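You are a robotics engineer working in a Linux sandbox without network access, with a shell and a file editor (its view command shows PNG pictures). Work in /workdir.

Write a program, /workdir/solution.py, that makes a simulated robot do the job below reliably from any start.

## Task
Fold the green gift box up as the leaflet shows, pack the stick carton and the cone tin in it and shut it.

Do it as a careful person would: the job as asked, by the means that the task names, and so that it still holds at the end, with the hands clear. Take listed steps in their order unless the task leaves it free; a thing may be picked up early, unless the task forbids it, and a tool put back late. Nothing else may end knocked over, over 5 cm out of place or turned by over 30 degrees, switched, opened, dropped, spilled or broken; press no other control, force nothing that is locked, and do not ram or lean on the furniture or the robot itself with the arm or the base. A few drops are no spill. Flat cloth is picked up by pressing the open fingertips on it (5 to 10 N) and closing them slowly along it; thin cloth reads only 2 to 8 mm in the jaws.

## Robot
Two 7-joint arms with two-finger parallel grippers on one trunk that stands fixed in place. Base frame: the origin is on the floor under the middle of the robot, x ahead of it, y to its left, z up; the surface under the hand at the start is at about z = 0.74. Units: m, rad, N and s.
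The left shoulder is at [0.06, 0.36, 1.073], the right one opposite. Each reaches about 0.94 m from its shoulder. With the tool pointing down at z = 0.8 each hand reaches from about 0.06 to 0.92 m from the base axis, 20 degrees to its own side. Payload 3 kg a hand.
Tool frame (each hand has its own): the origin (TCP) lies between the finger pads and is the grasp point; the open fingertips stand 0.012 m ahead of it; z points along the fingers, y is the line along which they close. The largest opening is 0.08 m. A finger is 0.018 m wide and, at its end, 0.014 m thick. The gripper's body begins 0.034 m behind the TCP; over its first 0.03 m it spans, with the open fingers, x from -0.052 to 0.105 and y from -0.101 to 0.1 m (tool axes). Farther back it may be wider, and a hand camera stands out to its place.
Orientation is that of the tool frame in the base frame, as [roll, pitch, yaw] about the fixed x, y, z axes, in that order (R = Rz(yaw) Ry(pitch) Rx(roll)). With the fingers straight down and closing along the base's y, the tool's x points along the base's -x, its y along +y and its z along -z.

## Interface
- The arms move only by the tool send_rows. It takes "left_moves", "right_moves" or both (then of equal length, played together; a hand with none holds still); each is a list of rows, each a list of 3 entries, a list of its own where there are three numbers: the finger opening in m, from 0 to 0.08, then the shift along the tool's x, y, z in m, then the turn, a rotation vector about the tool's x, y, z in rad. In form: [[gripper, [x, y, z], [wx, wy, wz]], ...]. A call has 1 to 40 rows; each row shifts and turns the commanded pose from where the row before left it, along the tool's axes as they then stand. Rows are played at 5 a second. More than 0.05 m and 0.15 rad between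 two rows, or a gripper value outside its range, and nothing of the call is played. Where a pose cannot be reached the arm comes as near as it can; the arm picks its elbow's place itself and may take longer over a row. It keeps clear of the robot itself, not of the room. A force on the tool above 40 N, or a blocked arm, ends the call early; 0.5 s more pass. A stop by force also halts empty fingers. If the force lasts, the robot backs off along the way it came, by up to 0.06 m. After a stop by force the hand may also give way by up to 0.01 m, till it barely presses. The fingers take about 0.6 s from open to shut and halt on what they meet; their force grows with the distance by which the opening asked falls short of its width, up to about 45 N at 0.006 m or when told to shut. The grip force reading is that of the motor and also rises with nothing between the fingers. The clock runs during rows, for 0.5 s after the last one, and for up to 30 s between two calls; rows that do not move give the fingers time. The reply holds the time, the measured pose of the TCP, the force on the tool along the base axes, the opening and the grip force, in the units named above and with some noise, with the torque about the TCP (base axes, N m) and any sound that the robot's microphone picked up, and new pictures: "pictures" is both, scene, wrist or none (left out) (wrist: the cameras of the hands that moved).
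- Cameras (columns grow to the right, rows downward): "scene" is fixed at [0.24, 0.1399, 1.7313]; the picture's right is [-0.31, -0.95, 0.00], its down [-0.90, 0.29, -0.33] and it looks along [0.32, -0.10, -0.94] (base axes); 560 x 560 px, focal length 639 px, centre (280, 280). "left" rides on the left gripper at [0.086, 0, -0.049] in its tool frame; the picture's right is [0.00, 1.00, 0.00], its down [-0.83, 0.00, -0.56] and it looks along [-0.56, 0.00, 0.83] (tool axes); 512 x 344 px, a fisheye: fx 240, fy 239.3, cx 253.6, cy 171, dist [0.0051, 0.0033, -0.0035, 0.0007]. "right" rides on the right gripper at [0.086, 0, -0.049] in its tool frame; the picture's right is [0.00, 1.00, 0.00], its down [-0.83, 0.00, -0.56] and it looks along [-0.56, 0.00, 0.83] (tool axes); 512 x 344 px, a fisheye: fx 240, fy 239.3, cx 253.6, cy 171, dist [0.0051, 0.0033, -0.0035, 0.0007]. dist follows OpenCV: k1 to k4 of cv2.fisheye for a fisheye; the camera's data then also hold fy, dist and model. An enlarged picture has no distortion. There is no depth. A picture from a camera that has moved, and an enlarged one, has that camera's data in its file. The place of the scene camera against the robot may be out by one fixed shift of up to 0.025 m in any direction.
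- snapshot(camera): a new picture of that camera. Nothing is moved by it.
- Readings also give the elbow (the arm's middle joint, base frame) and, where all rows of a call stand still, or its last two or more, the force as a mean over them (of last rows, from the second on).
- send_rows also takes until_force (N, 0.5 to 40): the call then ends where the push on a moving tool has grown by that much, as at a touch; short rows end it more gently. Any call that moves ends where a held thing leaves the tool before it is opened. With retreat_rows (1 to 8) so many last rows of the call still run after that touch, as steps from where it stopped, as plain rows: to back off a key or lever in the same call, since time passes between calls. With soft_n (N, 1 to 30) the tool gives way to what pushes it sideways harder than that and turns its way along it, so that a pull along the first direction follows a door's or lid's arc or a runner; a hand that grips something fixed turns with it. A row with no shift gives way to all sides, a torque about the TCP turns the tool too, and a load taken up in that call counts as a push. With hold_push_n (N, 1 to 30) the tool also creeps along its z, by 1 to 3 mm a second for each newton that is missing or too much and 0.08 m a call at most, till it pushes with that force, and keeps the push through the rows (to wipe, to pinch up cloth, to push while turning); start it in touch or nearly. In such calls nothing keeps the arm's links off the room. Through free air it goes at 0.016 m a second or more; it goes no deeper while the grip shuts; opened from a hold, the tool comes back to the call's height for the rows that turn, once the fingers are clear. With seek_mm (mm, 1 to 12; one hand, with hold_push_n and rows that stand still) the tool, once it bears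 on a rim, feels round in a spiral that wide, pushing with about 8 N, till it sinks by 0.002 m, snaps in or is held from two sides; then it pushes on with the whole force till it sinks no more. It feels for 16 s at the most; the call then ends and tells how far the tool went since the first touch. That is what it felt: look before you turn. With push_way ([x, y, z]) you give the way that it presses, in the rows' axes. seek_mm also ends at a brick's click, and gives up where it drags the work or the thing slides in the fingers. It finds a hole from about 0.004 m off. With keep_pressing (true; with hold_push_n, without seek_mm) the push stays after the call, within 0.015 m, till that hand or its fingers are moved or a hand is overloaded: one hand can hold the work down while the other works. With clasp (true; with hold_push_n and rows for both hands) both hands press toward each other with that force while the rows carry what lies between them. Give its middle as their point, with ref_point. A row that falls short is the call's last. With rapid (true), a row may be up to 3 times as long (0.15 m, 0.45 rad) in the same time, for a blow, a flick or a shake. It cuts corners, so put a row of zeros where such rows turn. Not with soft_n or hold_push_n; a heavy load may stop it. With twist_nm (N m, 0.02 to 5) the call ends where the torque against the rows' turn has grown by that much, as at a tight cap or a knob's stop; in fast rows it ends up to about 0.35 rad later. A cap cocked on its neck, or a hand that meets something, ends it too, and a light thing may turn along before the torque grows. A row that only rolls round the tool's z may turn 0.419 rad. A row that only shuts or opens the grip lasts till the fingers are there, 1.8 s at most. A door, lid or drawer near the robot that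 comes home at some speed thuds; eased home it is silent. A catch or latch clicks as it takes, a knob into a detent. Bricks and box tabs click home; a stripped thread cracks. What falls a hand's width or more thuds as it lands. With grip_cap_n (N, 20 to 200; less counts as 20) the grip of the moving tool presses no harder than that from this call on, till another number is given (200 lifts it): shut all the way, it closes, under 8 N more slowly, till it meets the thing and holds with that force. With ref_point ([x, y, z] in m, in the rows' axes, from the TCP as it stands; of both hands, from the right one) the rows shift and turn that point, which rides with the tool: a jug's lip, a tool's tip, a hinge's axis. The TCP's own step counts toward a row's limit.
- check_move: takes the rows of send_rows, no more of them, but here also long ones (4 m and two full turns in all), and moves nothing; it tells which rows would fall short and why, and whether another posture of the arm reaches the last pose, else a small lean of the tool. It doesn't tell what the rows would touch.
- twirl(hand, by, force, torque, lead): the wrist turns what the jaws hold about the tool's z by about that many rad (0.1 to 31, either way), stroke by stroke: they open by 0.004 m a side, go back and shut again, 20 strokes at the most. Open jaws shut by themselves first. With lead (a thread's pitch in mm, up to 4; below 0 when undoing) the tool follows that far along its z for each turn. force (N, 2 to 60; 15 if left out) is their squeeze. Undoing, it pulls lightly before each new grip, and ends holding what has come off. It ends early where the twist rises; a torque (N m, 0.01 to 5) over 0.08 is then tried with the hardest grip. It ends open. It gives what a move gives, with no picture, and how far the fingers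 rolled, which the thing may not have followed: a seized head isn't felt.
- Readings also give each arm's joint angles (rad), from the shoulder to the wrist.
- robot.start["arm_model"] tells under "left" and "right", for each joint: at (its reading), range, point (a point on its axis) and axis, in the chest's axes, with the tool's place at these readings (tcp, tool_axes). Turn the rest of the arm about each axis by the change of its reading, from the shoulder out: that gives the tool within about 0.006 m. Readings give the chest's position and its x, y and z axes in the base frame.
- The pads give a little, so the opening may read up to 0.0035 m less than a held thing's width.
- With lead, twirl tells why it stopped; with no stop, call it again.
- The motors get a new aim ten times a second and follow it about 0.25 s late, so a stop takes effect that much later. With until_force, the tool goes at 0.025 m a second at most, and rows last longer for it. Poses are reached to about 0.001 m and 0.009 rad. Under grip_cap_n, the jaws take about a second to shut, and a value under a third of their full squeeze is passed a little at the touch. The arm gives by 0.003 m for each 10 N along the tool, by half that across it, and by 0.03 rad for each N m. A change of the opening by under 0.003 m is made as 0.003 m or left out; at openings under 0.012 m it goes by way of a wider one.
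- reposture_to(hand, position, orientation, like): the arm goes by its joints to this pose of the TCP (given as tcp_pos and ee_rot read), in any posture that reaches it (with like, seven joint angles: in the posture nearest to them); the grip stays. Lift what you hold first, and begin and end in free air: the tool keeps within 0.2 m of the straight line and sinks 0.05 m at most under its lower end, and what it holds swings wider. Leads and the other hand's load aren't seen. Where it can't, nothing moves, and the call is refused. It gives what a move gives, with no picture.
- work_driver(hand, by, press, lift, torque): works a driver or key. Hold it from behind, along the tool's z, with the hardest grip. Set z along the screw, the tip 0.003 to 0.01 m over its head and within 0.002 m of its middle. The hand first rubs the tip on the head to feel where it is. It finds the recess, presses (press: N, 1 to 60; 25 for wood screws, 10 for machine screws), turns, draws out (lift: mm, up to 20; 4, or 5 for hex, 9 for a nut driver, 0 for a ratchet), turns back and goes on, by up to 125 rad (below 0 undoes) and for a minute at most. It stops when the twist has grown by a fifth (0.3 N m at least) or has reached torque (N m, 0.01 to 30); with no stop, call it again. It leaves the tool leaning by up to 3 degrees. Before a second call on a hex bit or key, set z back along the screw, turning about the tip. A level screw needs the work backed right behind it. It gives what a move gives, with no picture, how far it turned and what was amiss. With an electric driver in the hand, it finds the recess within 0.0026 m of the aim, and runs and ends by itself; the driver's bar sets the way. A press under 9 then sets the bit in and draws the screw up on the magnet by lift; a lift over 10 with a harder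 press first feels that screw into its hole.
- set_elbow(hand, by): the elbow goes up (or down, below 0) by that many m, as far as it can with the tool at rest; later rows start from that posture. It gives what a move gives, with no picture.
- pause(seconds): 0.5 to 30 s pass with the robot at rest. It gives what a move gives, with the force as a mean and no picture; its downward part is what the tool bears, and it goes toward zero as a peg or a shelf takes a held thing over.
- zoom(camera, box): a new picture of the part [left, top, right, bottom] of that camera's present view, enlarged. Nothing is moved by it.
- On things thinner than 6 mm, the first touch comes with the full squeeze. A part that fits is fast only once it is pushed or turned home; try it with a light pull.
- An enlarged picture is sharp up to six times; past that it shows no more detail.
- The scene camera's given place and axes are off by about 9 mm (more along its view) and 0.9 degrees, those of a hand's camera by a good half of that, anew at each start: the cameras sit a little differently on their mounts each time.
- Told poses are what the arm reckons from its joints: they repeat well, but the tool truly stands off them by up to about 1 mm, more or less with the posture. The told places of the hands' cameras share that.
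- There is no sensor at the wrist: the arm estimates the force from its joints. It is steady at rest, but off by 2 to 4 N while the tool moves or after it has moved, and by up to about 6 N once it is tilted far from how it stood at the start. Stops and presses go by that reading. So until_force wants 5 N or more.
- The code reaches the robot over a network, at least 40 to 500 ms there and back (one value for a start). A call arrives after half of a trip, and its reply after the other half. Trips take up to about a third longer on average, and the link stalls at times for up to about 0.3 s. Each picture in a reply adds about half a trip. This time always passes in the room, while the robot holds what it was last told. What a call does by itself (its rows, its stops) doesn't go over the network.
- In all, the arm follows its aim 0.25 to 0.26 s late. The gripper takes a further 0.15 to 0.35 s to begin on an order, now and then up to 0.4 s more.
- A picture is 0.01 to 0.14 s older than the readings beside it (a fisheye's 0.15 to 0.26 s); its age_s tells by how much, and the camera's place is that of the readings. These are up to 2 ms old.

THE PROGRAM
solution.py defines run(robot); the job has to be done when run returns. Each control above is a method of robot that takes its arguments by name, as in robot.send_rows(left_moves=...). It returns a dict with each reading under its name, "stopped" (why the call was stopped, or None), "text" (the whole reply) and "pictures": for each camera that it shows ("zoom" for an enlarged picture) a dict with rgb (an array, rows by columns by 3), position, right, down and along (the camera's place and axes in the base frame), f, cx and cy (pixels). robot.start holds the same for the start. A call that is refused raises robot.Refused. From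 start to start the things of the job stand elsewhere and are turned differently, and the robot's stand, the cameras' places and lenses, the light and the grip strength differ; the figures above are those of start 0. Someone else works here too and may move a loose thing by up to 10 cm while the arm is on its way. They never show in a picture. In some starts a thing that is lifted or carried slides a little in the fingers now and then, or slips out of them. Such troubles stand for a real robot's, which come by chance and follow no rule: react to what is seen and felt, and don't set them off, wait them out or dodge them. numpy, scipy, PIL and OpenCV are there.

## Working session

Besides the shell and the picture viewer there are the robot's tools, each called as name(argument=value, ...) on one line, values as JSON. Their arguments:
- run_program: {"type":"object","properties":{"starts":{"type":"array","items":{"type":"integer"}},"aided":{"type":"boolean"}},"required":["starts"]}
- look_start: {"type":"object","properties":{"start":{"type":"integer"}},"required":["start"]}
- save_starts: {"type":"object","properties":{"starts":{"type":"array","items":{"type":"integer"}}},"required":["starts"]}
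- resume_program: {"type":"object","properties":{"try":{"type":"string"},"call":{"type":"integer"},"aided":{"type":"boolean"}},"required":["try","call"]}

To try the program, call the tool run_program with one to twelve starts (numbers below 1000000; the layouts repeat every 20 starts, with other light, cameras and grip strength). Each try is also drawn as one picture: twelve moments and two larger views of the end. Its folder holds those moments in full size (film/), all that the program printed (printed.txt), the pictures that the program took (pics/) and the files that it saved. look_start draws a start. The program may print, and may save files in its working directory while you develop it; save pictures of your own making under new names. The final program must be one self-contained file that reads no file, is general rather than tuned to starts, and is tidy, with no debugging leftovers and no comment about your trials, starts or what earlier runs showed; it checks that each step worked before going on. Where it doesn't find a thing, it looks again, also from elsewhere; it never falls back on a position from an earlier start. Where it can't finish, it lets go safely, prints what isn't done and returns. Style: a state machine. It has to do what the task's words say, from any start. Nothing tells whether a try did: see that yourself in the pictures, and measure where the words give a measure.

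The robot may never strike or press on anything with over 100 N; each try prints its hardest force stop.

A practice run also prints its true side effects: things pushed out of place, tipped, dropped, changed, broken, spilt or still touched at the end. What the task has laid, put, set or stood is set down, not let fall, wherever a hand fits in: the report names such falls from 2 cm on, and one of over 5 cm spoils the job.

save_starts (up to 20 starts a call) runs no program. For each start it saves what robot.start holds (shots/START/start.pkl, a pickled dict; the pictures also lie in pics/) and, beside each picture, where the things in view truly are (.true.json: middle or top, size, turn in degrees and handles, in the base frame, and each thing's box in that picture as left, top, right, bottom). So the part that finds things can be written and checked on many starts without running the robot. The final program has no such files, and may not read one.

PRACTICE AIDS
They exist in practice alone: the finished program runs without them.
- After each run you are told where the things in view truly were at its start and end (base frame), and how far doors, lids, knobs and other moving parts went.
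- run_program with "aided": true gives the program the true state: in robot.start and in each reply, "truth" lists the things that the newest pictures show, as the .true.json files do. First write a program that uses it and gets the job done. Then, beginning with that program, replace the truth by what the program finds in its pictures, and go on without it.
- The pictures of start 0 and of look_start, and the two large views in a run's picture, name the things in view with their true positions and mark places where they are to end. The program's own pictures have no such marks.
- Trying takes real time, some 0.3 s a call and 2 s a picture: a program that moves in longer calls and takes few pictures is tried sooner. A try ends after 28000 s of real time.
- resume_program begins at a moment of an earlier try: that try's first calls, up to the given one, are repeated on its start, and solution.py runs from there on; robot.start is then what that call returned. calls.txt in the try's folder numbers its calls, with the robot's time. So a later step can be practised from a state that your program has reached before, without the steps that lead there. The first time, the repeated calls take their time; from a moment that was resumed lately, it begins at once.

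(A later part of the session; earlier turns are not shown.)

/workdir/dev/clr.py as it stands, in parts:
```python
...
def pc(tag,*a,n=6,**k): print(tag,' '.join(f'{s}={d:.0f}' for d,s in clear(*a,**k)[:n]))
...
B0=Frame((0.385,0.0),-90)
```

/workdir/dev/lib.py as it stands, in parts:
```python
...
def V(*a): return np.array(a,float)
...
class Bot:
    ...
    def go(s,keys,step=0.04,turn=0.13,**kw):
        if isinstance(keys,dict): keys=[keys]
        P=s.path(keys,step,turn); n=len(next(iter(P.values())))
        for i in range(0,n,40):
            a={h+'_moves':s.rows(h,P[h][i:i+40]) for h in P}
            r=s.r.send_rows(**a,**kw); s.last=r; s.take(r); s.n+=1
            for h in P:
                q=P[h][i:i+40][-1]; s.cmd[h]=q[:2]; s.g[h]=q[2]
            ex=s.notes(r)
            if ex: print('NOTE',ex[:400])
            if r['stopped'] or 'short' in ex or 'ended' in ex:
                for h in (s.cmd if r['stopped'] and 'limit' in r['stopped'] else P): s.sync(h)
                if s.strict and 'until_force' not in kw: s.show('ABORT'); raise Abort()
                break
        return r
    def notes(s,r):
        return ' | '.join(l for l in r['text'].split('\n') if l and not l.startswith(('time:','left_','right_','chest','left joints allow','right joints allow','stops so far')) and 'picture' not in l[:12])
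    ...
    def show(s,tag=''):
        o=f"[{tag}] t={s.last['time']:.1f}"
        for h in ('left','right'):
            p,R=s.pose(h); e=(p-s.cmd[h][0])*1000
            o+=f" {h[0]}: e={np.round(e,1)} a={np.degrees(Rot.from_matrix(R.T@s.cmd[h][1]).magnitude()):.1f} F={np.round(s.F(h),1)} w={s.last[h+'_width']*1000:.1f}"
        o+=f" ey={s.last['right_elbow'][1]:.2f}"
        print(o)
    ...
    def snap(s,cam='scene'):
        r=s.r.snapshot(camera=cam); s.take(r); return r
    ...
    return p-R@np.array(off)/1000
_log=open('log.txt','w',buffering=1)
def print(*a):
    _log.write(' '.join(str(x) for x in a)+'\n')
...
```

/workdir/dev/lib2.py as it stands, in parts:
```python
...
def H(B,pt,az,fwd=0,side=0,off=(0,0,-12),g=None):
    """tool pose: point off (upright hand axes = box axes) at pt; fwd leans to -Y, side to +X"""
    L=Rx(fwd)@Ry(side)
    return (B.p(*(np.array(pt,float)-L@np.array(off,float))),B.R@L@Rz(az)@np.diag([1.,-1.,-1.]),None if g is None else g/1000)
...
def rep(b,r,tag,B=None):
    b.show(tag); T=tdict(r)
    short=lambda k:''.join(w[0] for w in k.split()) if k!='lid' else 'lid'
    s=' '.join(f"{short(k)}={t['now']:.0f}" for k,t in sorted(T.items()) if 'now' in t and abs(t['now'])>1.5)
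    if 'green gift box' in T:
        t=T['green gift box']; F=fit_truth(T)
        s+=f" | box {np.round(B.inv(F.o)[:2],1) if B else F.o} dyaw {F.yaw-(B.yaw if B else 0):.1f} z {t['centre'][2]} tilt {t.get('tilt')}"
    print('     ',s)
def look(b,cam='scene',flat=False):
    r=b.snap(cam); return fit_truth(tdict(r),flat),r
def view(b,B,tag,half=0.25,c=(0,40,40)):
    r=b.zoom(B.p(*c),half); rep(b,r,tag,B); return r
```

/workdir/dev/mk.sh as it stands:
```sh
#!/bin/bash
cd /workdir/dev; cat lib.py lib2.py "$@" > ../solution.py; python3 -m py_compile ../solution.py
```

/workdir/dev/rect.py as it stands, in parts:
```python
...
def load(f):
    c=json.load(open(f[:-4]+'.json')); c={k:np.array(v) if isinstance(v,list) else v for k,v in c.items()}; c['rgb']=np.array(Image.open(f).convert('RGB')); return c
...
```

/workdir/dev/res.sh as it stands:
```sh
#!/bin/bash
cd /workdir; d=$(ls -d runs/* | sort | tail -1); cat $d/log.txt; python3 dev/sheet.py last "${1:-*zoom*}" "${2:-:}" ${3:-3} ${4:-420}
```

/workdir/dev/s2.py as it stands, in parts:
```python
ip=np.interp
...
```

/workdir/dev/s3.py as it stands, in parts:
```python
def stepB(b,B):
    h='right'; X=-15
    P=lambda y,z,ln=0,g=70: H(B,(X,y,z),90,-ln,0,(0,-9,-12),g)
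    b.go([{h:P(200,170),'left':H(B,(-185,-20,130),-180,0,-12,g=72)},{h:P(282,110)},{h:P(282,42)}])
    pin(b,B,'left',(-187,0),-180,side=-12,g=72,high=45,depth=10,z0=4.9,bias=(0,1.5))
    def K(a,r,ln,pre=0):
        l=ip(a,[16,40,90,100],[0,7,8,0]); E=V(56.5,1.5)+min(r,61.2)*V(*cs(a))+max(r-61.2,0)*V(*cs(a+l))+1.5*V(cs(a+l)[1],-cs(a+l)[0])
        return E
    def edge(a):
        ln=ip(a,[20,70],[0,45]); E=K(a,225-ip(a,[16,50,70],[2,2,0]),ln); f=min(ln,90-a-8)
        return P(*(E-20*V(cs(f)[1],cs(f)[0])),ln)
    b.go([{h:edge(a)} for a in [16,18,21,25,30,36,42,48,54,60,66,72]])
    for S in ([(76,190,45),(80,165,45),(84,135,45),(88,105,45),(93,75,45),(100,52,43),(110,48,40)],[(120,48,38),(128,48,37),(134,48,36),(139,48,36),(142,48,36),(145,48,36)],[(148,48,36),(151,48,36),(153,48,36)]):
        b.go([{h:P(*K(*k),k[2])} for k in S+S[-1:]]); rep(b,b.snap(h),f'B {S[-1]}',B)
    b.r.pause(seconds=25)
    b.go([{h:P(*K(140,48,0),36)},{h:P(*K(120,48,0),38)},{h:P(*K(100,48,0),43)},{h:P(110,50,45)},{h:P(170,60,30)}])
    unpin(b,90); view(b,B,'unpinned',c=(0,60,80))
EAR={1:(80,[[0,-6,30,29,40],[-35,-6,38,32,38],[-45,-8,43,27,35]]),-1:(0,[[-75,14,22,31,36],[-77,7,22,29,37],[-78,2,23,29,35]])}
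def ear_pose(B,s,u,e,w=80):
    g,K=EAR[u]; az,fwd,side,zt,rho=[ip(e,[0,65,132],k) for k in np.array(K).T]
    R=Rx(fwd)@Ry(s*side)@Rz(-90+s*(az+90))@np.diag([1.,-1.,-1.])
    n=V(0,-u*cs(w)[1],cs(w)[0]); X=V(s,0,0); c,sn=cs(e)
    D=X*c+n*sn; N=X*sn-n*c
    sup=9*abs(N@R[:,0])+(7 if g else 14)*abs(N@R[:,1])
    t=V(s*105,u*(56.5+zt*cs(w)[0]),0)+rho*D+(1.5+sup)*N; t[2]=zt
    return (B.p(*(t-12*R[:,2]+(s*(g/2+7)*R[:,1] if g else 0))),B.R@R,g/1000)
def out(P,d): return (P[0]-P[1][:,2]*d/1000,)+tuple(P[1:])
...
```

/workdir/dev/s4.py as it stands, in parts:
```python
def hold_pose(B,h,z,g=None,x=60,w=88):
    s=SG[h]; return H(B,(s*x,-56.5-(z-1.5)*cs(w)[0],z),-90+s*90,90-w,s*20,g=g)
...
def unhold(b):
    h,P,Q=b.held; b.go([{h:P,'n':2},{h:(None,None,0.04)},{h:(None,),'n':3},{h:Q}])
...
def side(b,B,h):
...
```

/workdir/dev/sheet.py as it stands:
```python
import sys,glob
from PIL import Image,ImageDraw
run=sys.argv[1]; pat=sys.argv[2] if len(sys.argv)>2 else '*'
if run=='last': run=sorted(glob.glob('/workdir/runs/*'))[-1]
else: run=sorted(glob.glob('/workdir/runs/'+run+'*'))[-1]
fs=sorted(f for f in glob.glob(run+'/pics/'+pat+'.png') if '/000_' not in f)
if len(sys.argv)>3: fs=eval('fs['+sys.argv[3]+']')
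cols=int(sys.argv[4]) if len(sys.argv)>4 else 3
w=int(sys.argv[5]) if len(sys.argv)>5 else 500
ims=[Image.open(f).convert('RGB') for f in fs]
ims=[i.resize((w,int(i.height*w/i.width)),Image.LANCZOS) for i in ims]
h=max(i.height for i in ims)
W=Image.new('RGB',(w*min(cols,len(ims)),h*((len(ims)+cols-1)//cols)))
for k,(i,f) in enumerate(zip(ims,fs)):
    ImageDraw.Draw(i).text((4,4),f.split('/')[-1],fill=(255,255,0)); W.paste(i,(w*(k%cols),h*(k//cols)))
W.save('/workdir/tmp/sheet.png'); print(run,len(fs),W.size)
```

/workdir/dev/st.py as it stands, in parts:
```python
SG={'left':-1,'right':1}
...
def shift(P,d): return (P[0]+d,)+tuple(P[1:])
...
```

resume_program(try="041_start3", call=77, aided=false)

```text
start 3: the program ran to its end; ended at 201 s after 1 calls; force stops 0; side effects: gift mailer front is still touched; picture: runs/044_start3/film.png
truly, at the start (base frame, m): green gift box middle [0.414, 0.024, 0.741], turned -93.0 degrees; stick carton middle [0.451, 0.382, 0.749], turned -108.0 degrees; green gift box inside top [0.418, 0.023, 0.743], turned -93.0 degrees; cone tin middle [0.603, -0.231, 0.749], turned 101.0 degrees; green gift box right lid wing middle [0.581, -0.104, 0.741], turned to 0.0 degrees (shut 90.0, open 0.0); green gift box right back ear middle [0.493, -0.11, 0.741], turned to 0.0 degrees (shut 90.0, open 0.0); green gift box right outer wall middle [0.407, -0.115, 0.741], turned to 0.0 degrees (shut 90.0, open 0.0); green gift box right wall top middle [0.405, -0.149, 0.741], turned to 0.0 degrees (shut 90.0, open 0.0); green gift box lid middle [0.586, 0.015, 0.741], turned to -0.0 degrees (shut 90.0, open 0.0); green gift box back wall middle [0.501, 0.019, 0.741], turned to -0.0 degrees (shut 90.0,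 open 0.0); green gift box right inner wall middle [0.404, -0.182, 0.741], turned to 0.0 degrees (shut 90.0, open 0.0); green gift box tuck flap middle [0.668, 0.011, 0.741], turned to -0.0 degrees (shut 90.0, open 0.0); green gift box left lid wing middle [0.593, 0.134, 0.741], turned to 0.0 degrees (shut 90.0, open 0.0); green gift box left back ear middle [0.506, 0.149, 0.741], turned to 0.0 degrees (shut 90.0, open 0.0); leaflet middle [0.818, -0.014, 0.873], turned -94.0 degrees; green gift box left inner wall middle [0.424, 0.23, 0.741], turned to 0.0 degrees (shut 90.0, open 0.0)
truly, at the end (base frame, m): green gift box middle [0.383, 0.005, 0.742], turned -90.0 degrees; stick carton middle [0.451, 0.382, 0.749], turned -108.0 degrees; green gift box inside top [0.387, 0.005, 0.743], turned -90.0 degrees; cone tin middle [0.603, -0.231, 0.749], turned 101.0 degrees; green gift box front wall middle [0.325, 0.005, 0.772], turned to 87.7 degrees (shut 90.0, open 0.0); green gift box left front ear middle [0.319, 0.134, 0.77], turned to -13.1 degrees (shut 90.0, open 0.0); green gift box left outer wall middle [0.383, 0.144, 0.742], turned to 0.1 degrees (shut 90.0, open 0.0); green gift box right front ear middle [0.349, -0.106, 0.772], turned to 77.1 degrees (shut 90.0, open 0.0); green gift box back wall middle [0.447, 0.005, 0.771], turned to 75.3 degrees (shut 90.0, open 0.0); green gift box left back ear middle [0.449, 0.134, 0.769], turned to -6.4 degrees (shut 90.0, open 0.0); green gift box right wall top middle [0.383, -0.168, 0.742], turned to -0.0 degrees (shut 90.0, open 0.0); green gift box right inner wall middle [0.383, -0.202, 0.742], turned to -0.0 degrees (shut 90.0, open 0.0); green gift box right outer wall middle [0.383, -0.134, 0.742],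 turned to 0.0 degrees (shut 90.0, open 0.0); green gift box left inner wall middle [0.383, 0.211, 0.742], turned to 0.7 degrees (shut 90.0, open 0.0); green gift box right back ear middle [0.423, -0.107, 0.776], turned to 73.5 degrees (shut 90.0, open 0.0); green gift box right lid wing middle [0.469, -0.115, 0.854], turned to 0.1 degrees (shut 90.0, open 0.0)
truly, parts that move: green gift box right lid wing turns from 90 (shut) to 0 (open) degrees: 0 at the start, 0 to 0.1 on the way, 0.1 at the end; green gift box right back ear turns from 90 (shut) to 0 (open) degrees: 0 at the start, 0 to 73.5 on the way, 73.5 at the end; green gift box right outer wall turns from 90 (shut) to 0 (open) degrees: 0 at the start, 0 to 0 on the way, 0 at the end; green gift box right wall top turns from 90 (shut) to 0 (open) degrees: 0 at the start, 0 to 0 on the way, -0 at the end; green gift box lid turns from 90 (shut) to 0 (open) degrees: -0 at the start, -0 to -0 on the way, -0 at the end; green gift box back wall turns from 90 (shut) to 0 (open) degrees: -0 at the start, -0 to 75.3 on the way, 75.3 at the end; green gift box right inner wall turns from 90 (shut) to 0 (open) degrees: 0 at the start, 0 to 0 on the way, -0 at the end; green gift box tuck flap turns from 90 (shut) to 0 (open) degrees: -0 at the start, -0 to -0 on the way, -0 at the end
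```

```bash
cd /workdir && cat $(ls -d runs/* | tail -1)/log.txt
```

```text
start [ 0.317 -0.179  0.872] [ 0.032 -0.321  1.396] [ 0.24 -0.27  0.57  2.99  1.65  0.28 -1.03]
L [0.325 0.069 0.78 ] [0.317 0.499 1.22 ] [ 2.4  -0.96 -2.09  2.62 -1.88  0.47  0.34]
up [ 0.317 -0.179  0.873] [ 0.032 -0.321  1.396] [ 0.24 -0.27  0.57  2.99  1.65  0.28 -1.04]
right hand out of reach, approached as far as the arm can: row 1
[] t=200.9 l: e=[0. 0. 0.] a=0.1 F=[ 0.5 -0.3  9.3] w=2.7 r: e=[0.1 0.2 0.2] a=0.3 F=[1.5 2.4 0.8] w=0.0 ey=-0.32
```

```bash
cd /workdir && python3 - <<'E'
import json,glob,numpy as np
for i in range(20):
    T={}
    for f in glob.glob(f'shots/{i}/pics/*.true.json'):
        d=json.load(open(f)); d=d if isinstance(d,list) else d.get('things',d)
        for t in d: T[t['name']]=t
    g=lambda k:(f"{T[k]['centre'][0]:.3f} {T[k]['centre'][1]:6.3f} {T[k]['yaw']:5.0f}" if k in T else '   -  '*3)
    print(f'{i:2d} leaf',g('leaflet'),'| box',g('green gift box'),'| carton',g('stick carton'),'| tin',g('cone tin'),[k for k in T if not k.startswith(('green','leaflet','stick','cone'))])
E
```

```text
 0 leaf    -     -     -   | box 0.414 -0.053   -83 | carton 0.612  0.272  -105 | tin 0.666 -0.220  -170 []
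 1 leaf    -     -     -   | box 0.554 -0.129    35 | carton 0.483  0.324    51 | tin 0.446 -0.395   155 []
 2 leaf 0.832  0.093   -90 | box 0.500  0.033   140 | carton 0.448  0.418   -41 | tin 0.503 -0.359   111 []
 3 leaf 0.818 -0.014   -94 | box 0.414  0.024   -93 | carton 0.451  0.382  -108 | tin 0.603 -0.231   101 []
 4 leaf    -     -     -   | box 0.448 -0.044   -95 | carton 0.468  0.299   -74 | tin 0.533 -0.411   -62 []
 5 leaf    -     -     -   | box 0.585  0.051  -142 | carton 0.651  0.311   130 | tin 0.581 -0.338   -66 []
 6 leaf 0.830  0.076   -90 | box 0.430  0.113   -69 | carton 0.503  0.465   117 | tin 0.462 -0.271   -82 []
 7 leaf    -     -     -   | box 0.546 -0.105   -77 | carton 0.551  0.315    63 | tin 0.494 -0.349    19 []
 8 leaf    -     -     -   | box 0.482  0.050  -115 | carton 0.523  0.372   153 | tin 0.552 -0.260   114 []
 9 leaf    -     -     -   | box 0.423 -0.116  -109 | carton 0.471  0.230    50 | tin 0.399 -0.418   125 []
10 leaf    -     -     -   | box 0.526 -0.097  -135 | carton 0.601  0.264  -117 | tin 0.615 -0.505   -34 []
11 leaf    -     -     -   | box 0.476  0.071   -64 | carton 0.465  0.429   138 | tin 0.542 -0.269   -58 []
12 leaf    -     -     -   | box 0.530  0.049  -117 | carton 0.635  0.422   115 | tin 0.503 -0.269   147 []
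13 leaf    -     -     -   | box 0.492 -0.102   146 | carton 0.449  0.282  -154 | tin 0.638 -0.348  -173 []
14 leaf    -     -     -   | box 0.441 -0.044   -78 | carton 0.500  0.287    75 | tin 0.465 -0.462  -121 []
15 leaf    -     -     -   | box 0.448  0.072   -85 | carton 0.540  0.356   -57 | tin 0.543 -0.303    52 []
16 leaf 0.812 -0.119   -89 | box 0.510 -0.069   120 | carton 0.380  0.267   148 | tin 0.474 -0.430    76 []
17 leaf    -     -     -   | box 0.418  0.087   -81 | carton 0.469  0.408    10 | tin 0.505 -0.207  -129 []
18 leaf    -     -     -   | box 0.416 -0.195  -105 | carton 0.537  0.167    62 | tin 0.482 -0.538    -1 []
19 leaf    -     -     -   | box 0.400 -0.112   -92 | carton 0.492  0.246   118 | tin 0.500 -0.445  -162 []
```

```bash
cd /workdir/dev && python3 - <<'E'
s=open('lib.py').read()
s=s.replace("            ex=s.notes(r)\n","            ex=s.notes(r); _jl.write(f\"{r['time']:.1f} \"+' '.join(f\"{h[0]} {np.round(r[h+'_tcp_pos'],2)} el {np.round(r[h+'_elbow'],2)} {np.round(r[h+'_joint angles'],1)}\" for h in ('left','right'))+'\\n')\n")
s=s.replace("_log=open(","_jl=open('joints.txt','w',buffering=1)\n_log=open(")
open('lib.py','w').write(s)
E
cat > e20.py <<'E'
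def run(robot):
    b=Bot(robot); B,r=look(b); b.strict=True; b.g['left']=0.0
    p,R=b.cmd['left']; b.cmd['left']=(p-V(0.2,0.4,3.3)/1000,R); d=V(0.095,0,0)
    b.go([{'left':(p,R)},{'left':(p+d,R),'right':shift(b.cmd['right'],d+V(0,-0.03,0.02)),'step':0.015}])
    b.last=robot.set_elbow(hand='left',by=0.3); print(b.notes(b.last),b.last['left_elbow'],b.last['left_joint angles']); b.show()
    b.go({'left':(p+d-V(0,0,0.0035),R),'n':2}); B,r=look(b); p=p+d
    b.held=('left',(p,R),(p+V(0,0,0.08),R))
    try:
        side(b,B,'right')
        unhold(b); b.go([{'left':H(B,(-220,-80,150),-135,0,-10),'right':H(B,(260,-40,150),-90)}]); view(b,B,'end',half=0.17)
    except Abort: view(b,B,'abort')
E
./mk.sh st.py s2.py s3.py s4.py e20.py
```

```text
(no output)
```

resume_program(try="041_start3", call=77, aided=true)

```text
start 3: the program ran to its end; ended at 250 s after 37 calls; force stops 0; side effects: none; picture: runs/045_start3/film.png
truly, at the start (base frame, m): green gift box middle [0.414, 0.024, 0.741], turned -93.0 degrees; stick carton middle [0.451, 0.382, 0.749], turned -108.0 degrees; green gift box inside top [0.418, 0.023, 0.743], turned -93.0 degrees; cone tin middle [0.603, -0.231, 0.749], turned 101.0 degrees; green gift box right lid wing middle [0.581, -0.104, 0.741], turned to 0.0 degrees (shut 90.0, open 0.0); green gift box right back ear middle [0.493, -0.11, 0.741], turned to 0.0 degrees (shut 90.0, open 0.0); green gift box right outer wall middle [0.407, -0.115, 0.741], turned to 0.0 degrees (shut 90.0, open 0.0); green gift box right wall top middle [0.405, -0.149, 0.741], turned to 0.0 degrees (shut 90.0, open 0.0); green gift box lid middle [0.586, 0.015, 0.741], turned to -0.0 degrees (shut 90.0, open 0.0); green gift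 box back wall middle [0.501, 0.019, 0.741], turned to -0.0 degrees (shut 90.0, open 0.0); green gift box right inner wall middle [0.404, -0.182, 0.741], turned to 0.0 degrees (shut 90.0, open 0.0); green gift box tuck flap middle [0.668, 0.011, 0.741], turned to -0.0 degrees (shut 90.0, open 0.0); green gift box left lid wing middle [0.593, 0.134, 0.741], turned to 0.0 degrees (shut 90.0, open 0.0); green gift box left back ear middle [0.506, 0.149, 0.741], turned to 0.0 degrees (shut 90.0, open 0.0); leaflet middle [0.818, -0.014, 0.873], turned -94.0 degrees; green gift box left inner wall middle [0.424, 0.23, 0.741], turned to 0.0 degrees (shut 90.0, open 0.0)
truly, at the end (base frame, m): green gift box middle [0.477, 0.003, 0.741], turned -90.0 degrees; stick carton middle [0.451, 0.382, 0.749], turned -108.0 degrees; green gift box inside top [0.481, 0.003, 0.743], turned -90.0 degrees; cone tin middle [0.603, -0.231, 0.749], turned 101.0 degrees; green gift box right wall top middle [0.476, -0.145, 0.792], turned to 33.3 degrees (shut 90.0, open 0.0); green gift box left front ear middle [0.415, 0.133, 0.77], turned to -13.1 degrees (shut 90.0, open 0.0); green gift box right inner wall middle [0.476, -0.119, 0.808], turned to 69.9 degrees (shut 90.0, open 0.0); green gift box left inner wall middle [0.479, 0.209, 0.742], turned to 0.7 degrees (shut 90.0, open 0.0); green gift box left wall top middle [0.479, 0.176, 0.742], turned to -0.8 degrees (shut 90.0, open 0.0); green gift box right lid wing middle [0.556, -0.117, 0.856], turned to 0.1 degrees (shut 90.0, open 0.0); green gift box right outer wall middle [0.476, -0.125, 0.765], turned to 49.7 degrees (shut 90.0, open 0.0); green gift box left lid wing middle [0.558, 0.122, 0.856], turned to 0.2 degrees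 (shut 90.0, open 0.0); green gift box left outer wall middle [0.478, 0.142, 0.742], turned to 0.2 degrees (shut 90.0, open 0.0); green gift box right front ear middle [0.443, -0.104, 0.772], turned to 84.3 degrees (shut 90.0, open 0.0); green gift box right back ear middle [0.515, -0.108, 0.775], turned to 77.2 degrees (shut 90.0, open 0.0); green gift box left back ear middle [0.543, 0.132, 0.77], turned to -6.4 degrees (shut 90.0, open 0.0)
truly, parts that move: green gift box right lid wing turns from 90 (shut) to 0 (open) degrees: 0 at the start, 0 to 0.1 on the way, 0.1 at the end; green gift box right back ear turns from 90 (shut) to 0 (open) degrees: 0 at the start, 0 to 99.8 on the way, 77.2 at the end; green gift box right outer wall turns from 90 (shut) to 0 (open) degrees: 0 at the start, 0 to 90.5 on the way, 49.7 at the end; green gift box right wall top turns from 90 (shut) to 0 (open) degrees: 0 at the start, 0 to 66.2 on the way, 33.3 at the end; green gift box lid turns from 90 (shut) to 0 (open) degrees: -0 at the start, -0 to 0.1 on the way, 0 at the end; green gift box back wall turns from 90 (shut) to 0 (open) degrees: -0 at the start, -0 to 78.6 on the way, 78.6 at the end; green gift box right inner wall turns from 90 (shut) to 0 (open) degrees: 0 at the start, 0 to 124.5 on the way, 69.9 at the end; green gift box tuck flap turns from 90 (shut) to 0 (open) degrees: -0 at the start, -0 to -0 on the way, -0 at the end
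```

```bash
cd /workdir/dev && ./res.sh '*right' -12: 4 400 | cut -c1-220; tail -n 14 $(ls -d ../runs/* | tail -1)/joints.txt | sed 's/.* r /r /' | head -8
```

```text
left hand out of reach, approached as far as the arm can: row 1 [0.306, 0.3879, 1.287] [2.82, -0.646, -2.473, 2.477, -1.201, 0.049, -0.166]
[] t=204.5 l: e=[ 0.7 -0.1  0.1] a=0.1 F=[ 0.1 -2.1  1.4] w=2.7 r: e=[ 0.3  0.5 -0.1] a=0.2 F=[0.1 2.2 1.3] w=0.0 ey=-0.32
[edge] t=210.1 l: e=[ 0.   0.9 -1.4] a=0.4 F=[ 0.4  3.6 -0.5] w=2.7 r: e=[ 0.7 -1.7  0.1] a=0.4 F=[ 0.7 -5.1 -0.3] w=63.6 ey=-0.35
      bw=75 fw=80 lbe=-6 lfe=-13 rfe=77 | box [-1.4 -0.6] dyaw 0.1 z 0.75 tilt 8
[down] t=212.9 l: e=[0.  1.4 4.4] a=0.1 F=[-2.   6.4 15.8] w=2.7 r: e=[ 0.5 -1.5 -0.1] a=0.4 F=[ 2.1 -5.5  0.5] w=63.2 ey=-0.35
      bw=75 fw=88 lbe=-6 lfe=-13 rfe=77 riw=2 row=3 rwt=2 | box [-1.8 -0.2] dyaw 0.0 z 0.742 tilt 0
[side 13] t=215.7 l: e=[0.  1.4 4.4] a=0.1 F=[-1.9  6.7 15.9] w=2.7 r: e=[ 1.  -1.4  0.9] a=0.4 F=[ 1.1 -5.5  0.8] w=63.2 ey=-0.41
      bw=75 fw=88 lbe=-6 lfe=-13 rfe=77 riw=8 row=4 rwt=8 | box [-1.8 -0.2] dyaw 0.0 z 0.742 tilt 0
[side 38] t=219.2 l: e=[-0.2  1.2  4.4] a=0.2 F=[-2.7  1.3 15.4] w=2.7 r: e=[-0.1  0.4 -0.1] a=0.4 F=[0.8 0.  0.3] w=64.0 ey=-0.53
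      bw=75 fw=88 lbe=-6 lfe=-13 rbe=74 rfe=77 riw=13 row=24 rwt=15 | box [-1.6 -0.2] dyaw -0.1 z 0.742 tilt 0
[side 56] t=222.0 l: e=[0.  1.  4.4] a=0.1 F=[-0.1  2.4 14.9] w=2.7 r: e=[-0.2  0.3  0.4] a=0.3 F=[ 0.4 -0.2  0.9] w=64.0 ey=-0.50
      bw=75 fw=88 lbe=-6 lfe=-13 rbe=74 rfe=84 riw=8 row=47 rwt=11 | box [-1.4 -0. ] dyaw -0.1 z 0.742 tilt 0
[side 89] t=225.1 l: e=[0.1 0.9 4.4] a=0.1 F=[-0.4  3.5 16. ] w=2.7 r: e=[-0.4  0.8  0.1] a=0.3 F=[ 1.7  0.4 -0.8] w=64.0 ey=-0.39
      bw=74 fw=88 lbe=-6 lfe=-13 rbe=87 rfe=89 riw=6 row=82 rwt=9 | box [-1.2 -0. ] dyaw 0.0 z 0.742 tilt 0
[over (85, 102, 14)] t=228.1 l: e=[0.5 1.  4.4] a=0.1 F=[ 0.   2.4 15. ] w=2.7 r: e=[ 0.2  0.6 -0.1] a=0.3 F=[ 1.2 -0.8  1.7] w=64.0 ey=-0.38
      bw=74 fw=88 lbe=-6 lfe=-13 rbe=91 rfe=90 riw=13 row=90 rwt=19 | box [-1.2 -0. ] dyaw 0.0 z 0.741 tilt 0
[over (59, 66, 5)] t=230.8 l: e=[0.5 0.9 4.4] a=0.0 F=[ 0.4  1.6 15. ] w=2.7 r: e=[0.2 0.2 0.4] a=0.4 F=[ 1.9 -1.7  3.3] w=64.0 ey=-0.33
      bw=75 fw=88 lbe=-6 lfe=-13 rbe=100 rfe=90 riw=27 row=90 rwt=66 | box [-1.2  0.2] dyaw 0.2 z 0.741 tilt 0
[over (58, 22, 0)] t=233.7 l: e=[0.5 0.9 4.4] a=0.0 F=[ 0.2  2.3 15.1] w=2.7 r: e=[0.3 1.9 1.6] a=0.5 F=[1.1 2.5 4.5] w=64.4 ey=-0.31
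      bw=76 fw=88 lbe=-6 lfe=-13 rbe=89 rfe=89 riw=100 row=89 rwt=46 | box [-1.   0.2] dyaw 0.2 z 0.741 tilt 0
[35] t=236.4 l: e=[ 0.2 -3.7  4.3] a=0.5 F=[ 3.1 -5.4 13.7] w=2.7 r: e=[-1.6  4.7  0.4] a=0.4 F=[-1.8 11.3 -0.7] w=37.1 ey=-0.31
      bw=76 fw=88 lbe=-6 lfe=-13 rbe=89 rfe=89 riw=110 row=89 rwt=41 | box [ 4.  -0.8] dyaw -0.8 z 0.741 tilt 0
[shut] t=239.4 l: e=[-0.1 -1.9  4.4] a=0.3 F=[ 0.4 -2.3 13.3] w=2.7 r: e=[ 0.7 -1.   0.4] a=0.4 F=[ 0.3 -5.   3.3] w=10.9 ey=-0.31
      bw=78 fw=88 lbe=-6 lfe=-13 rbe=90 rfe=90 riw=124 row=90 rwt=52 | box [ 1.6 -0.2] dyaw -0.1 z 0.741 tilt 0
[open] t=243.2 l: e=[-0.1 -1.5  4.3] a=0.2 F=[-1.  -0.6 12.7] w=2.7 r: e=[-0.3  0.8 -0.4] a=0.5 F=[-0.5  1.1 -0.2] w=49.1 ey=-0.32
      bw=79 fw=88 lfe=-13 rbe=77 rfe=85 riw=70 row=50 rwt=33 | box [ 1.6 -0.4] dyaw -0.3 z 0.742 tilt 0
[end] t=249.2 l: e=[ 0.5 -1.4  0.2] a=0.4 F=[ 0.  -0.9 -1.7] w=39.8 r: e=[-0.4  0.6  0.5] a=0.2 F=[ 1.6  0.9 -0.4] w=49.1 ey=-0.32
      lbe=-6 lfe=-13 rbe=77 rfe=84 riw=70 row=50 rwt=33 | box [ 0.7 -0.6] dyaw -0.3 z 0.741 tilt 0
/workdir/runs/045_start3 12 (1600, 804)
r [ 0.47 -0.28  0.75] el [ 0.26 -0.35  1.33] [ 0.   0.4  0.1  2.6 -0.4  0.1  0.5]
r [ 0.47 -0.27  0.75] el [ 0.26 -0.35  1.33] [ 0.   0.4  0.1  2.6 -0.4  0.1  0.5]
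r [ 0.47 -0.27  0.76] el [ 0.26 -0.41  1.33] [-0.4  0.5  0.5  2.6 -0.2  0.1  0.2]
r [ 0.47 -0.24  0.79] el [ 0.24 -0.53  1.29] [-1.1  0.7  1.   2.7 -0.1  0.2  0. ]
r [ 0.47 -0.21  0.82] el [ 0.23 -0.5   1.31] [-1.   0.6  1.1  2.7 -0.1  0.2  0.1]
r [ 0.47 -0.15  0.85] el [ 0.21 -0.39  1.36] [-0.7  0.3  1.1  2.6 -0.1  0.3  0.4]
r [ 0.47 -0.13  0.84] el [ 0.23 -0.38  1.35] [-0.5  0.3  0.9  2.6 -0.1  0.3  0.5]
r [ 0.47 -0.1   0.81] el [ 0.24 -0.33  1.34] [-0.1  0.4  0.6  2.5 -0.4  0.3  0.8]
```

```bash
cd /workdir/dev && python3 - <<'E'
s=open('s3.py').read()
s=s.replace("EAR={1:(80,[[0,-6,30,29,40],","EAR={1:(80,[[20,-14,30,32,43],[5,-8,30,30,40],").replace("-1:(0,[[-75,14,22,31,36],","-1:(0,[[-75,14,22,31,36],[-75,14,22,31,36],").replace("ip(e,[0,65,132],k)","ip(e,[-28,0,65,132],k)")
s=s.replace("(151,48,36),(153,48,36)]","(151,48,36),(154,48,36),(157,48,36)]")
open('s3.py','w').write(s)
E
cat >> s4.py <<'E'
def NP(B,s,x,y): return H(B,(s*x,y,122),-90+s*90,-6,s*28,(0,40,-12),80)
def nudge(b,B,h):
    s=SG[h]
    b.go([{h:NP(B,s,205,112)},{h:NP(B,s,138,112)},{h:NP(B,s,138,57),'step':0.012},{h:(None,)}]); rep(b,b.snap(h),'nudge',B)
    b.go([{h:NP(B,s,138,85),'n':2},{h:NP(B,s,215,70)}]); rep(b,b.snap(h),'nudged',B)
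E
cat > c4.py <<'E'
exec(open('/workdir/dev/clr.py').read())
for f in ('s3.py','s4.py'): exec(open('/workdir/dev/'+f).read())
B=B0; L=hold_pose(B,'left',27,3); A={'fw':88,'bw':86,'rbe':74,'rfe':70}
sk=[('fw','tip'),('fw','mid'),('fw','up'),('fw','body'),('lfe','cam')]
for w in (76,88):
  for e,o in ((-28,110),(-28,70),(-28,30),(-28,0),(-10,0),(0,0),(20,0),(50,0)): pc(f'w {w} e {e} {o}',B,{**A,'rfe':-13,'bw':w if e<0 else 88,'rbe':max(e,-13)},{'left':L,'right':out(ear_pose(B,1,1,e,84),o)},skip=sk,n=4)
for x,y,w in ((205,112,76),(170,112,74),(138,112,74),(138,85,78),(138,57,90),(170,78,86),(215,70,86)): pc(f'n {x} {y}',B,{**A,'bw':w},{'left':L,'right':NP(B,1,x,y)},skip=sk)
for w in (96,98,100,102): pc(f'tilt {w}',B,{'fw':w,'bw':86},{'left':hold_pose(B,'left',27,3,w=w)},skip=sk,lim=20)
E
python3 c4.py
```

```text
w 76 e -28 110 
w 76 e -28 70 
w 76 e -28 30 
w 76 e -28 0 r.tip-/rbe=4
w 76 e -10 0 r.tip-/rbe=-6 r.mid-/rbe=2
w 76 e 0 0 r.tip-/rbe=3
w 76 e 20 0 r.tip-/rbe=3
w 76 e 50 0 r.tip-/rbe=3 r.tip+/rfe=4
w 88 e -28 110 
w 88 e -28 70 
w 88 e -28 30 r.nub/rlw=-1
w 88 e -28 0 r.nub/rlw=-6
w 88 e -10 0 r.tip-/rbe=2 r.nub/rlw=6
w 88 e 0 0 r.tip-/rbe=3
w 88 e 20 0 r.tip-/rbe=3
w 88 e 50 0 r.tip-/rbe=3 r.tip+/rfe=4
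n 205 112 
n 170 112 
n 138 112 
n 138 85 r.tip-/rlw=-0 r.mid-/rlw=7 r.up-/rlw=8
n 138 57 r.tip-/rlw=-1 r.up-/rlw=8 r.mid-/rlw=8
n 170 78 
n 215 70 
tilt 96 l.body/lid=5 l.body/llw=5 l.body/bw=8 l.body/lfe=10 l.body/lbe=11 l.grip/tf=17
tilt 98 l.body/lid=0 l.body/llw=1 l.body/bw=5 l.body/lbe=8 l.body/lfe=10 l.grip/tf=10
tilt 100 l.body/lid=-4 l.body/llw=-4 l.body/bw=2 l.grip/lid=4 l.grip/tf=4 l.grip/llw=5
tilt 102 l.body/lid=-8 l.body/llw=-7 l.grip/lid=-2 l.grip/llw=-2 l.body/bw=-0 l.grip/tf=1
```

```bash
cd /workdir/dev; wc -l *.py; cat lib.py lib2.py
```

```text
    5 c1.py
   32 c2.py
   39 c3.py
    8 c4.py
   76 clr.py
   25 e1.py
   20 e10.py
    6 e11.py
   17 e12.py
   23 e13.py
    5 e14.py
   19 e15.py
   14 e16.py
    8 e17.py
    7 e18.py
   10 e19.py
   20 e2.py
   11 e20.py
    4 e21.py
   30 e3.py
   20 e4.py
   27 e5.py
   18 e6.py
   39 e7.py
   29 e8.py
   10 e9.py
  103 lib.py
   34 lib2.py
   23 model.py
   13 rect.py
   48 s2.py
   42 s3.py
   36 s4.py
   16 sheet.py
   63 st.py
   21 top.py
   11 top2.py
  932 total
import numpy as np, cv2
from scipy.spatial.transform import Rotation as Rot
from PIL import Image
np.set_printoptions(precision=4, suppress=True, linewidth=160)
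TZ=0.74
def Rx(d): return Rot.from_euler('x',d,degrees=True).as_matrix()
def Ry(d): return Rot.from_euler('y',d,degrees=True).as_matrix()
def Rz(d): return Rot.from_euler('z',d,degrees=True).as_matrix()
DOWN=np.diag([-1.,1.,-1.])
def V(*a): return np.array(a,float)
class Abort(Exception): pass
class Bot:
    strict=False
    def __init__(s,robot):
        s.r=robot; s.last=robot.start; s.cmd={}; s.g={}; s.T={}; s.n=0
        for h in ('left','right'):
            s.sync(h); s.g[h]=min(0.08,max(0,robot.start[h+'_width']))
        s.take(robot.start)
    def take(s,r):
        for t in r.get('truth',[]) or []:
            s.T[t['name'].replace('green gift box ','')]=t
    def pose(s,h):
        return np.array(s.last[h+'_tcp_pos']), Rot.from_euler('xyz',s.last[h+'_ee_rot']).as_matrix()
    def sync(s,h): s.cmd[h]=s.pose(h)
    def F(s,h): return np.array(s.last[h+'_force'])
    def rows(s,h,poses):
        p,R=s.cmd[h]; out=[]
        for q,Q,g in poses:
            out.append([float(g),(R.T@(q-p)).tolist(),Rot.from_matrix(R.T@Q).as_rotvec().tolist()]); p,R=q,Q
        return out
    def path(s,keys,step=0.04,turn=0.13):
        """keys: list of dicts hand->(p,R,g)"""
        cur={h:(*s.cmd[h],s.g[h]) for h in s.cmd}
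        hs=[h for h in ('left','right') if any(h in k for k in keys)]
        out={h:[] for h in hs}
        for k in keys:
            n=k.get('n',1); tg={}
            for h in hs:
                t=k.get(h,cur[h]); t=tuple(t[i] if i<len(t) and t[i] is not None else cur[h][i] for i in range(3)); tg[h]=t
                n=max(n,int(np.ceil(np.linalg.norm(t[0]-cur[h][0])/k.get('step',step)-1e-6)),int(np.ceil(Rot.from_matrix(cur[h][1].T@t[1]).magnitude()/turn-1e-6)))
            for h in hs:
                a,b=cur[h],tg[h]; w=Rot.from_matrix(a[1].T@b[1]).as_rotvec()
                for i in range(1,n+1):
                    out[h].append((a[0]+(b[0]-a[0])*i/n,a[1]@Rot.from_rotvec(w*i/n).as_matrix(),b[2]))
                cur[h]=b
        return out
    def go(s,keys,step=0.04,turn=0.13,**kw):
        if isinstance(keys,dict): keys=[keys]
        P=s.path(keys,step,turn); n=len(next(iter(P.values())))
        for i in range(0,n,40):
            a={h+'_moves':s.rows(h,P[h][i:i+40]) for h in P}
            r=s.r.send_rows(**a,**kw); s.last=r; s.take(r); s.n+=1
            for h in P:
                q=P[h][i:i+40][-1]; s.cmd[h]=q[:2]; s.g[h]=q[2]
            ex=s.notes(r); _jl.write(f"{r['time']:.1f} "+' '.join(f"{h[0]} {np.round(r[h+'_tcp_pos'],2)} el {np.round(r[h+'_elbow'],2)} {np.round(r[h+'_joint angles'],1)}" for h in ('left','right'))+'\n')
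            if ex: print('NOTE',ex[:400])
            if r['stopped'] or 'short' in ex or 'ended' in ex:
                for h in (s.cmd if r['stopped'] and 'limit' in r['stopped'] else P): s.sync(h)
                if s.strict and 'until_force' not in kw: s.show('ABORT'); raise Abort()
                break
        return r
    def notes(s,r):
        return ' | '.join(l for l in r['text'].split('\n') if l and not l.startswith(('time:','left_','right_','chest','left joints allow','right joints allow','stops so far')) and 'picture' not in l[:12])
    def check(s,keys):
        if isinstance(keys,dict): keys=[keys]
        P=s.path(keys,9,9)
        return s.r.check_move(**{h+'_moves':s.rows(h,P[h]) for h in P})
    def show(s,tag=''):
        o=f"[{tag}] t={s.last['time']:.1f}"
        for h in ('left','right'):
            p,R=s.pose(h); e=(p-s.cmd[h][0])*1000
            o+=f" {h[0]}: e={np.round(e,1)} a={np.degrees(Rot.from_matrix(R.T@s.cmd[h][1]).magnitude()):.1f} F={np.round(s.F(h),1)} w={s.last[h+'_width']*1000:.1f}"
        o+=f" ey={s.last['right_elbow'][1]:.2f}"
        print(o)
    def zoom(s,p,half,cam='scene'):
        c=s.r.start['pictures']['scene'] if 'scene' in (s.r.start.get('pictures') or {}) else s.scene()
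        d=p-c['position']; z=d@c['along']; u=c['cx']+c['f']*(d@c['right'])/z; v=c['cy']+c['f']*(d@c['down'])/z; w=c['f']*half/z
        r=s.r.zoom(camera='scene',box=[int(max(0,u-w)),int(max(0,v-w)),int(min(560,u+w)),int(min(560,v+w))]); s.take(r); return r
    def scene(s):
        if not hasattr(s,'_sc'): s._sc=s.r.snapshot(camera='scene')['pictures']['scene']
        return s._sc
    def snap(s,cam='scene'):
        r=s.r.snapshot(camera=cam); s.take(r); return r
    def angles(s,r):
        print('   ang:',{t['name'].replace('green gift box ',''):t['now'] for t in r.get('truth',[]) if 'now' in t and abs(t['now'])>0.5}, [(t['centre'],t['yaw'],t.get('tilt')) for t in r.get('truth',[]) if t['name']=='green gift box'])
class Frame:
    def __init__(s,c,yaw): s.o=V(c[0],c[1],TZ); s.R=Rz(yaw); s.yaw=yaw
    def p(s,x,y,z): return s.o+s.R@V(x,y,z)/1000
    def inv(s,p): return s.R.T@(p-s.o)*1000
    def tool(s,cam_az,lean_az=0,lean=0):
        """fingers down, camera towards azimuth cam_az (box frame), then body leaning towards lean_az"""
        R=Rz(cam_az)@np.diag([1.,-1.,-1.])
        ax=V(-np.sin(np.radians(lean_az)),np.cos(np.radians(lean_az)),0)
        return s.R@Rot.from_rotvec(ax*np.radians(lean)).as_matrix()@R
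def boxframe(b):
    t=b.T['green gift box']; return Frame(t['centre'],t['yaw'])
def tip(p,R,off=(0,0,12)):
    return p-R@np.array(off)/1000
_jl=open('joints.txt','w',buffering=1)
_log=open('log.txt','w',buffering=1)
def print(*a):
    _log.write(' '.join(str(x) for x in a)+'\n')
def cs(d): return np.cos(np.radians(d)),np.sin(np.radians(d))
# ---- dev additions
PIV={'front wall':(0,-56.5),'back wall':(0,56.5),'left outer wall':(-108.2,0),'right outer wall':(108.2,0),'green gift box':(0,0)}
FLATPIV={'lid':(0,117.7),'tuck flap':(0,227.5),'left wall top':(-169.4,0),'right wall top':(169.4,0),'left inner wall':(-176.1,0),'right inner wall':(176.1,0)}
def tdict(r): return {t['name'].replace('green gift box ',''):t for t in r.get('truth',[])}
def fit_truth(T,flat=False):
    P=dict(PIV); 
    if flat: P.update(FLATPIV)
    a=[];c=[]
    for k,v in P.items():
        if k in T: a.append(v); c.append((T[k].get('pivot') or T[k]['centre'])[:2])
    a=np.array(a)/1000; c=np.array(c)
    if len(a)<3: 
        t=T['green gift box']; return Frame(t['centre'],t['yaw'])
    A=a-a.mean(0); C=c-c.mean(0); th=np.arctan2((A[:,0]*C[:,1]-A[:,1]*C[:,0]).sum(),(A*C).sum())
    R=np.array([[np.cos(th),-np.sin(th)],[np.sin(th),np.cos(th)]]); o=c.mean(0)-R@a.mean(0)
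    return Frame(o,np.degrees(th))
def H(B,pt,az,fwd=0,side=0,off=(0,0,-12),g=None):
    """tool pose: point off (upright hand axes = box axes) at pt; fwd leans to -Y, side to +X"""
    L=Rx(fwd)@Ry(side)
    return (B.p(*(np.array(pt,float)-L@np.array(off,float))),B.R@L@Rz(az)@np.diag([1.,-1.,-1.]),None if g is None else g/1000)
def inb(b,B,h,off=(0,0,12)):
    p,R=b.pose(h); return B.inv(p+R@np.array(off)/1000)
def rep(b,r,tag,B=None):
    b.show(tag); T=tdict(r)
    short=lambda k:''.join(w[0] for w in k.split()) if k!='lid' else 'lid'
    s=' '.join(f"{short(k)}={t['now']:.0f}" for k,t in sorted(T.items()) if 'now' in t and abs(t['now'])>1.5)
    if 'green gift box' in T:
        t=T['green gift box']; F=fit_truth(T)
        s+=f" | box {np.round(B.inv(F.o)[:2],1) if B else F.o} dyaw {F.yaw-(B.yaw if B else 0):.1f} z {t['centre'][2]} tilt {t.get('tilt')}"
    print('     ',s)
def look(b,cam='scene',flat=False):
    r=b.snap(cam); return fit_truth(tdict(r),flat),r
def view(b,B,tag,half=0.25,c=(0,40,40)):
    r=b.zoom(B.p(*c),half); rep(b,r,tag,B); return r
```

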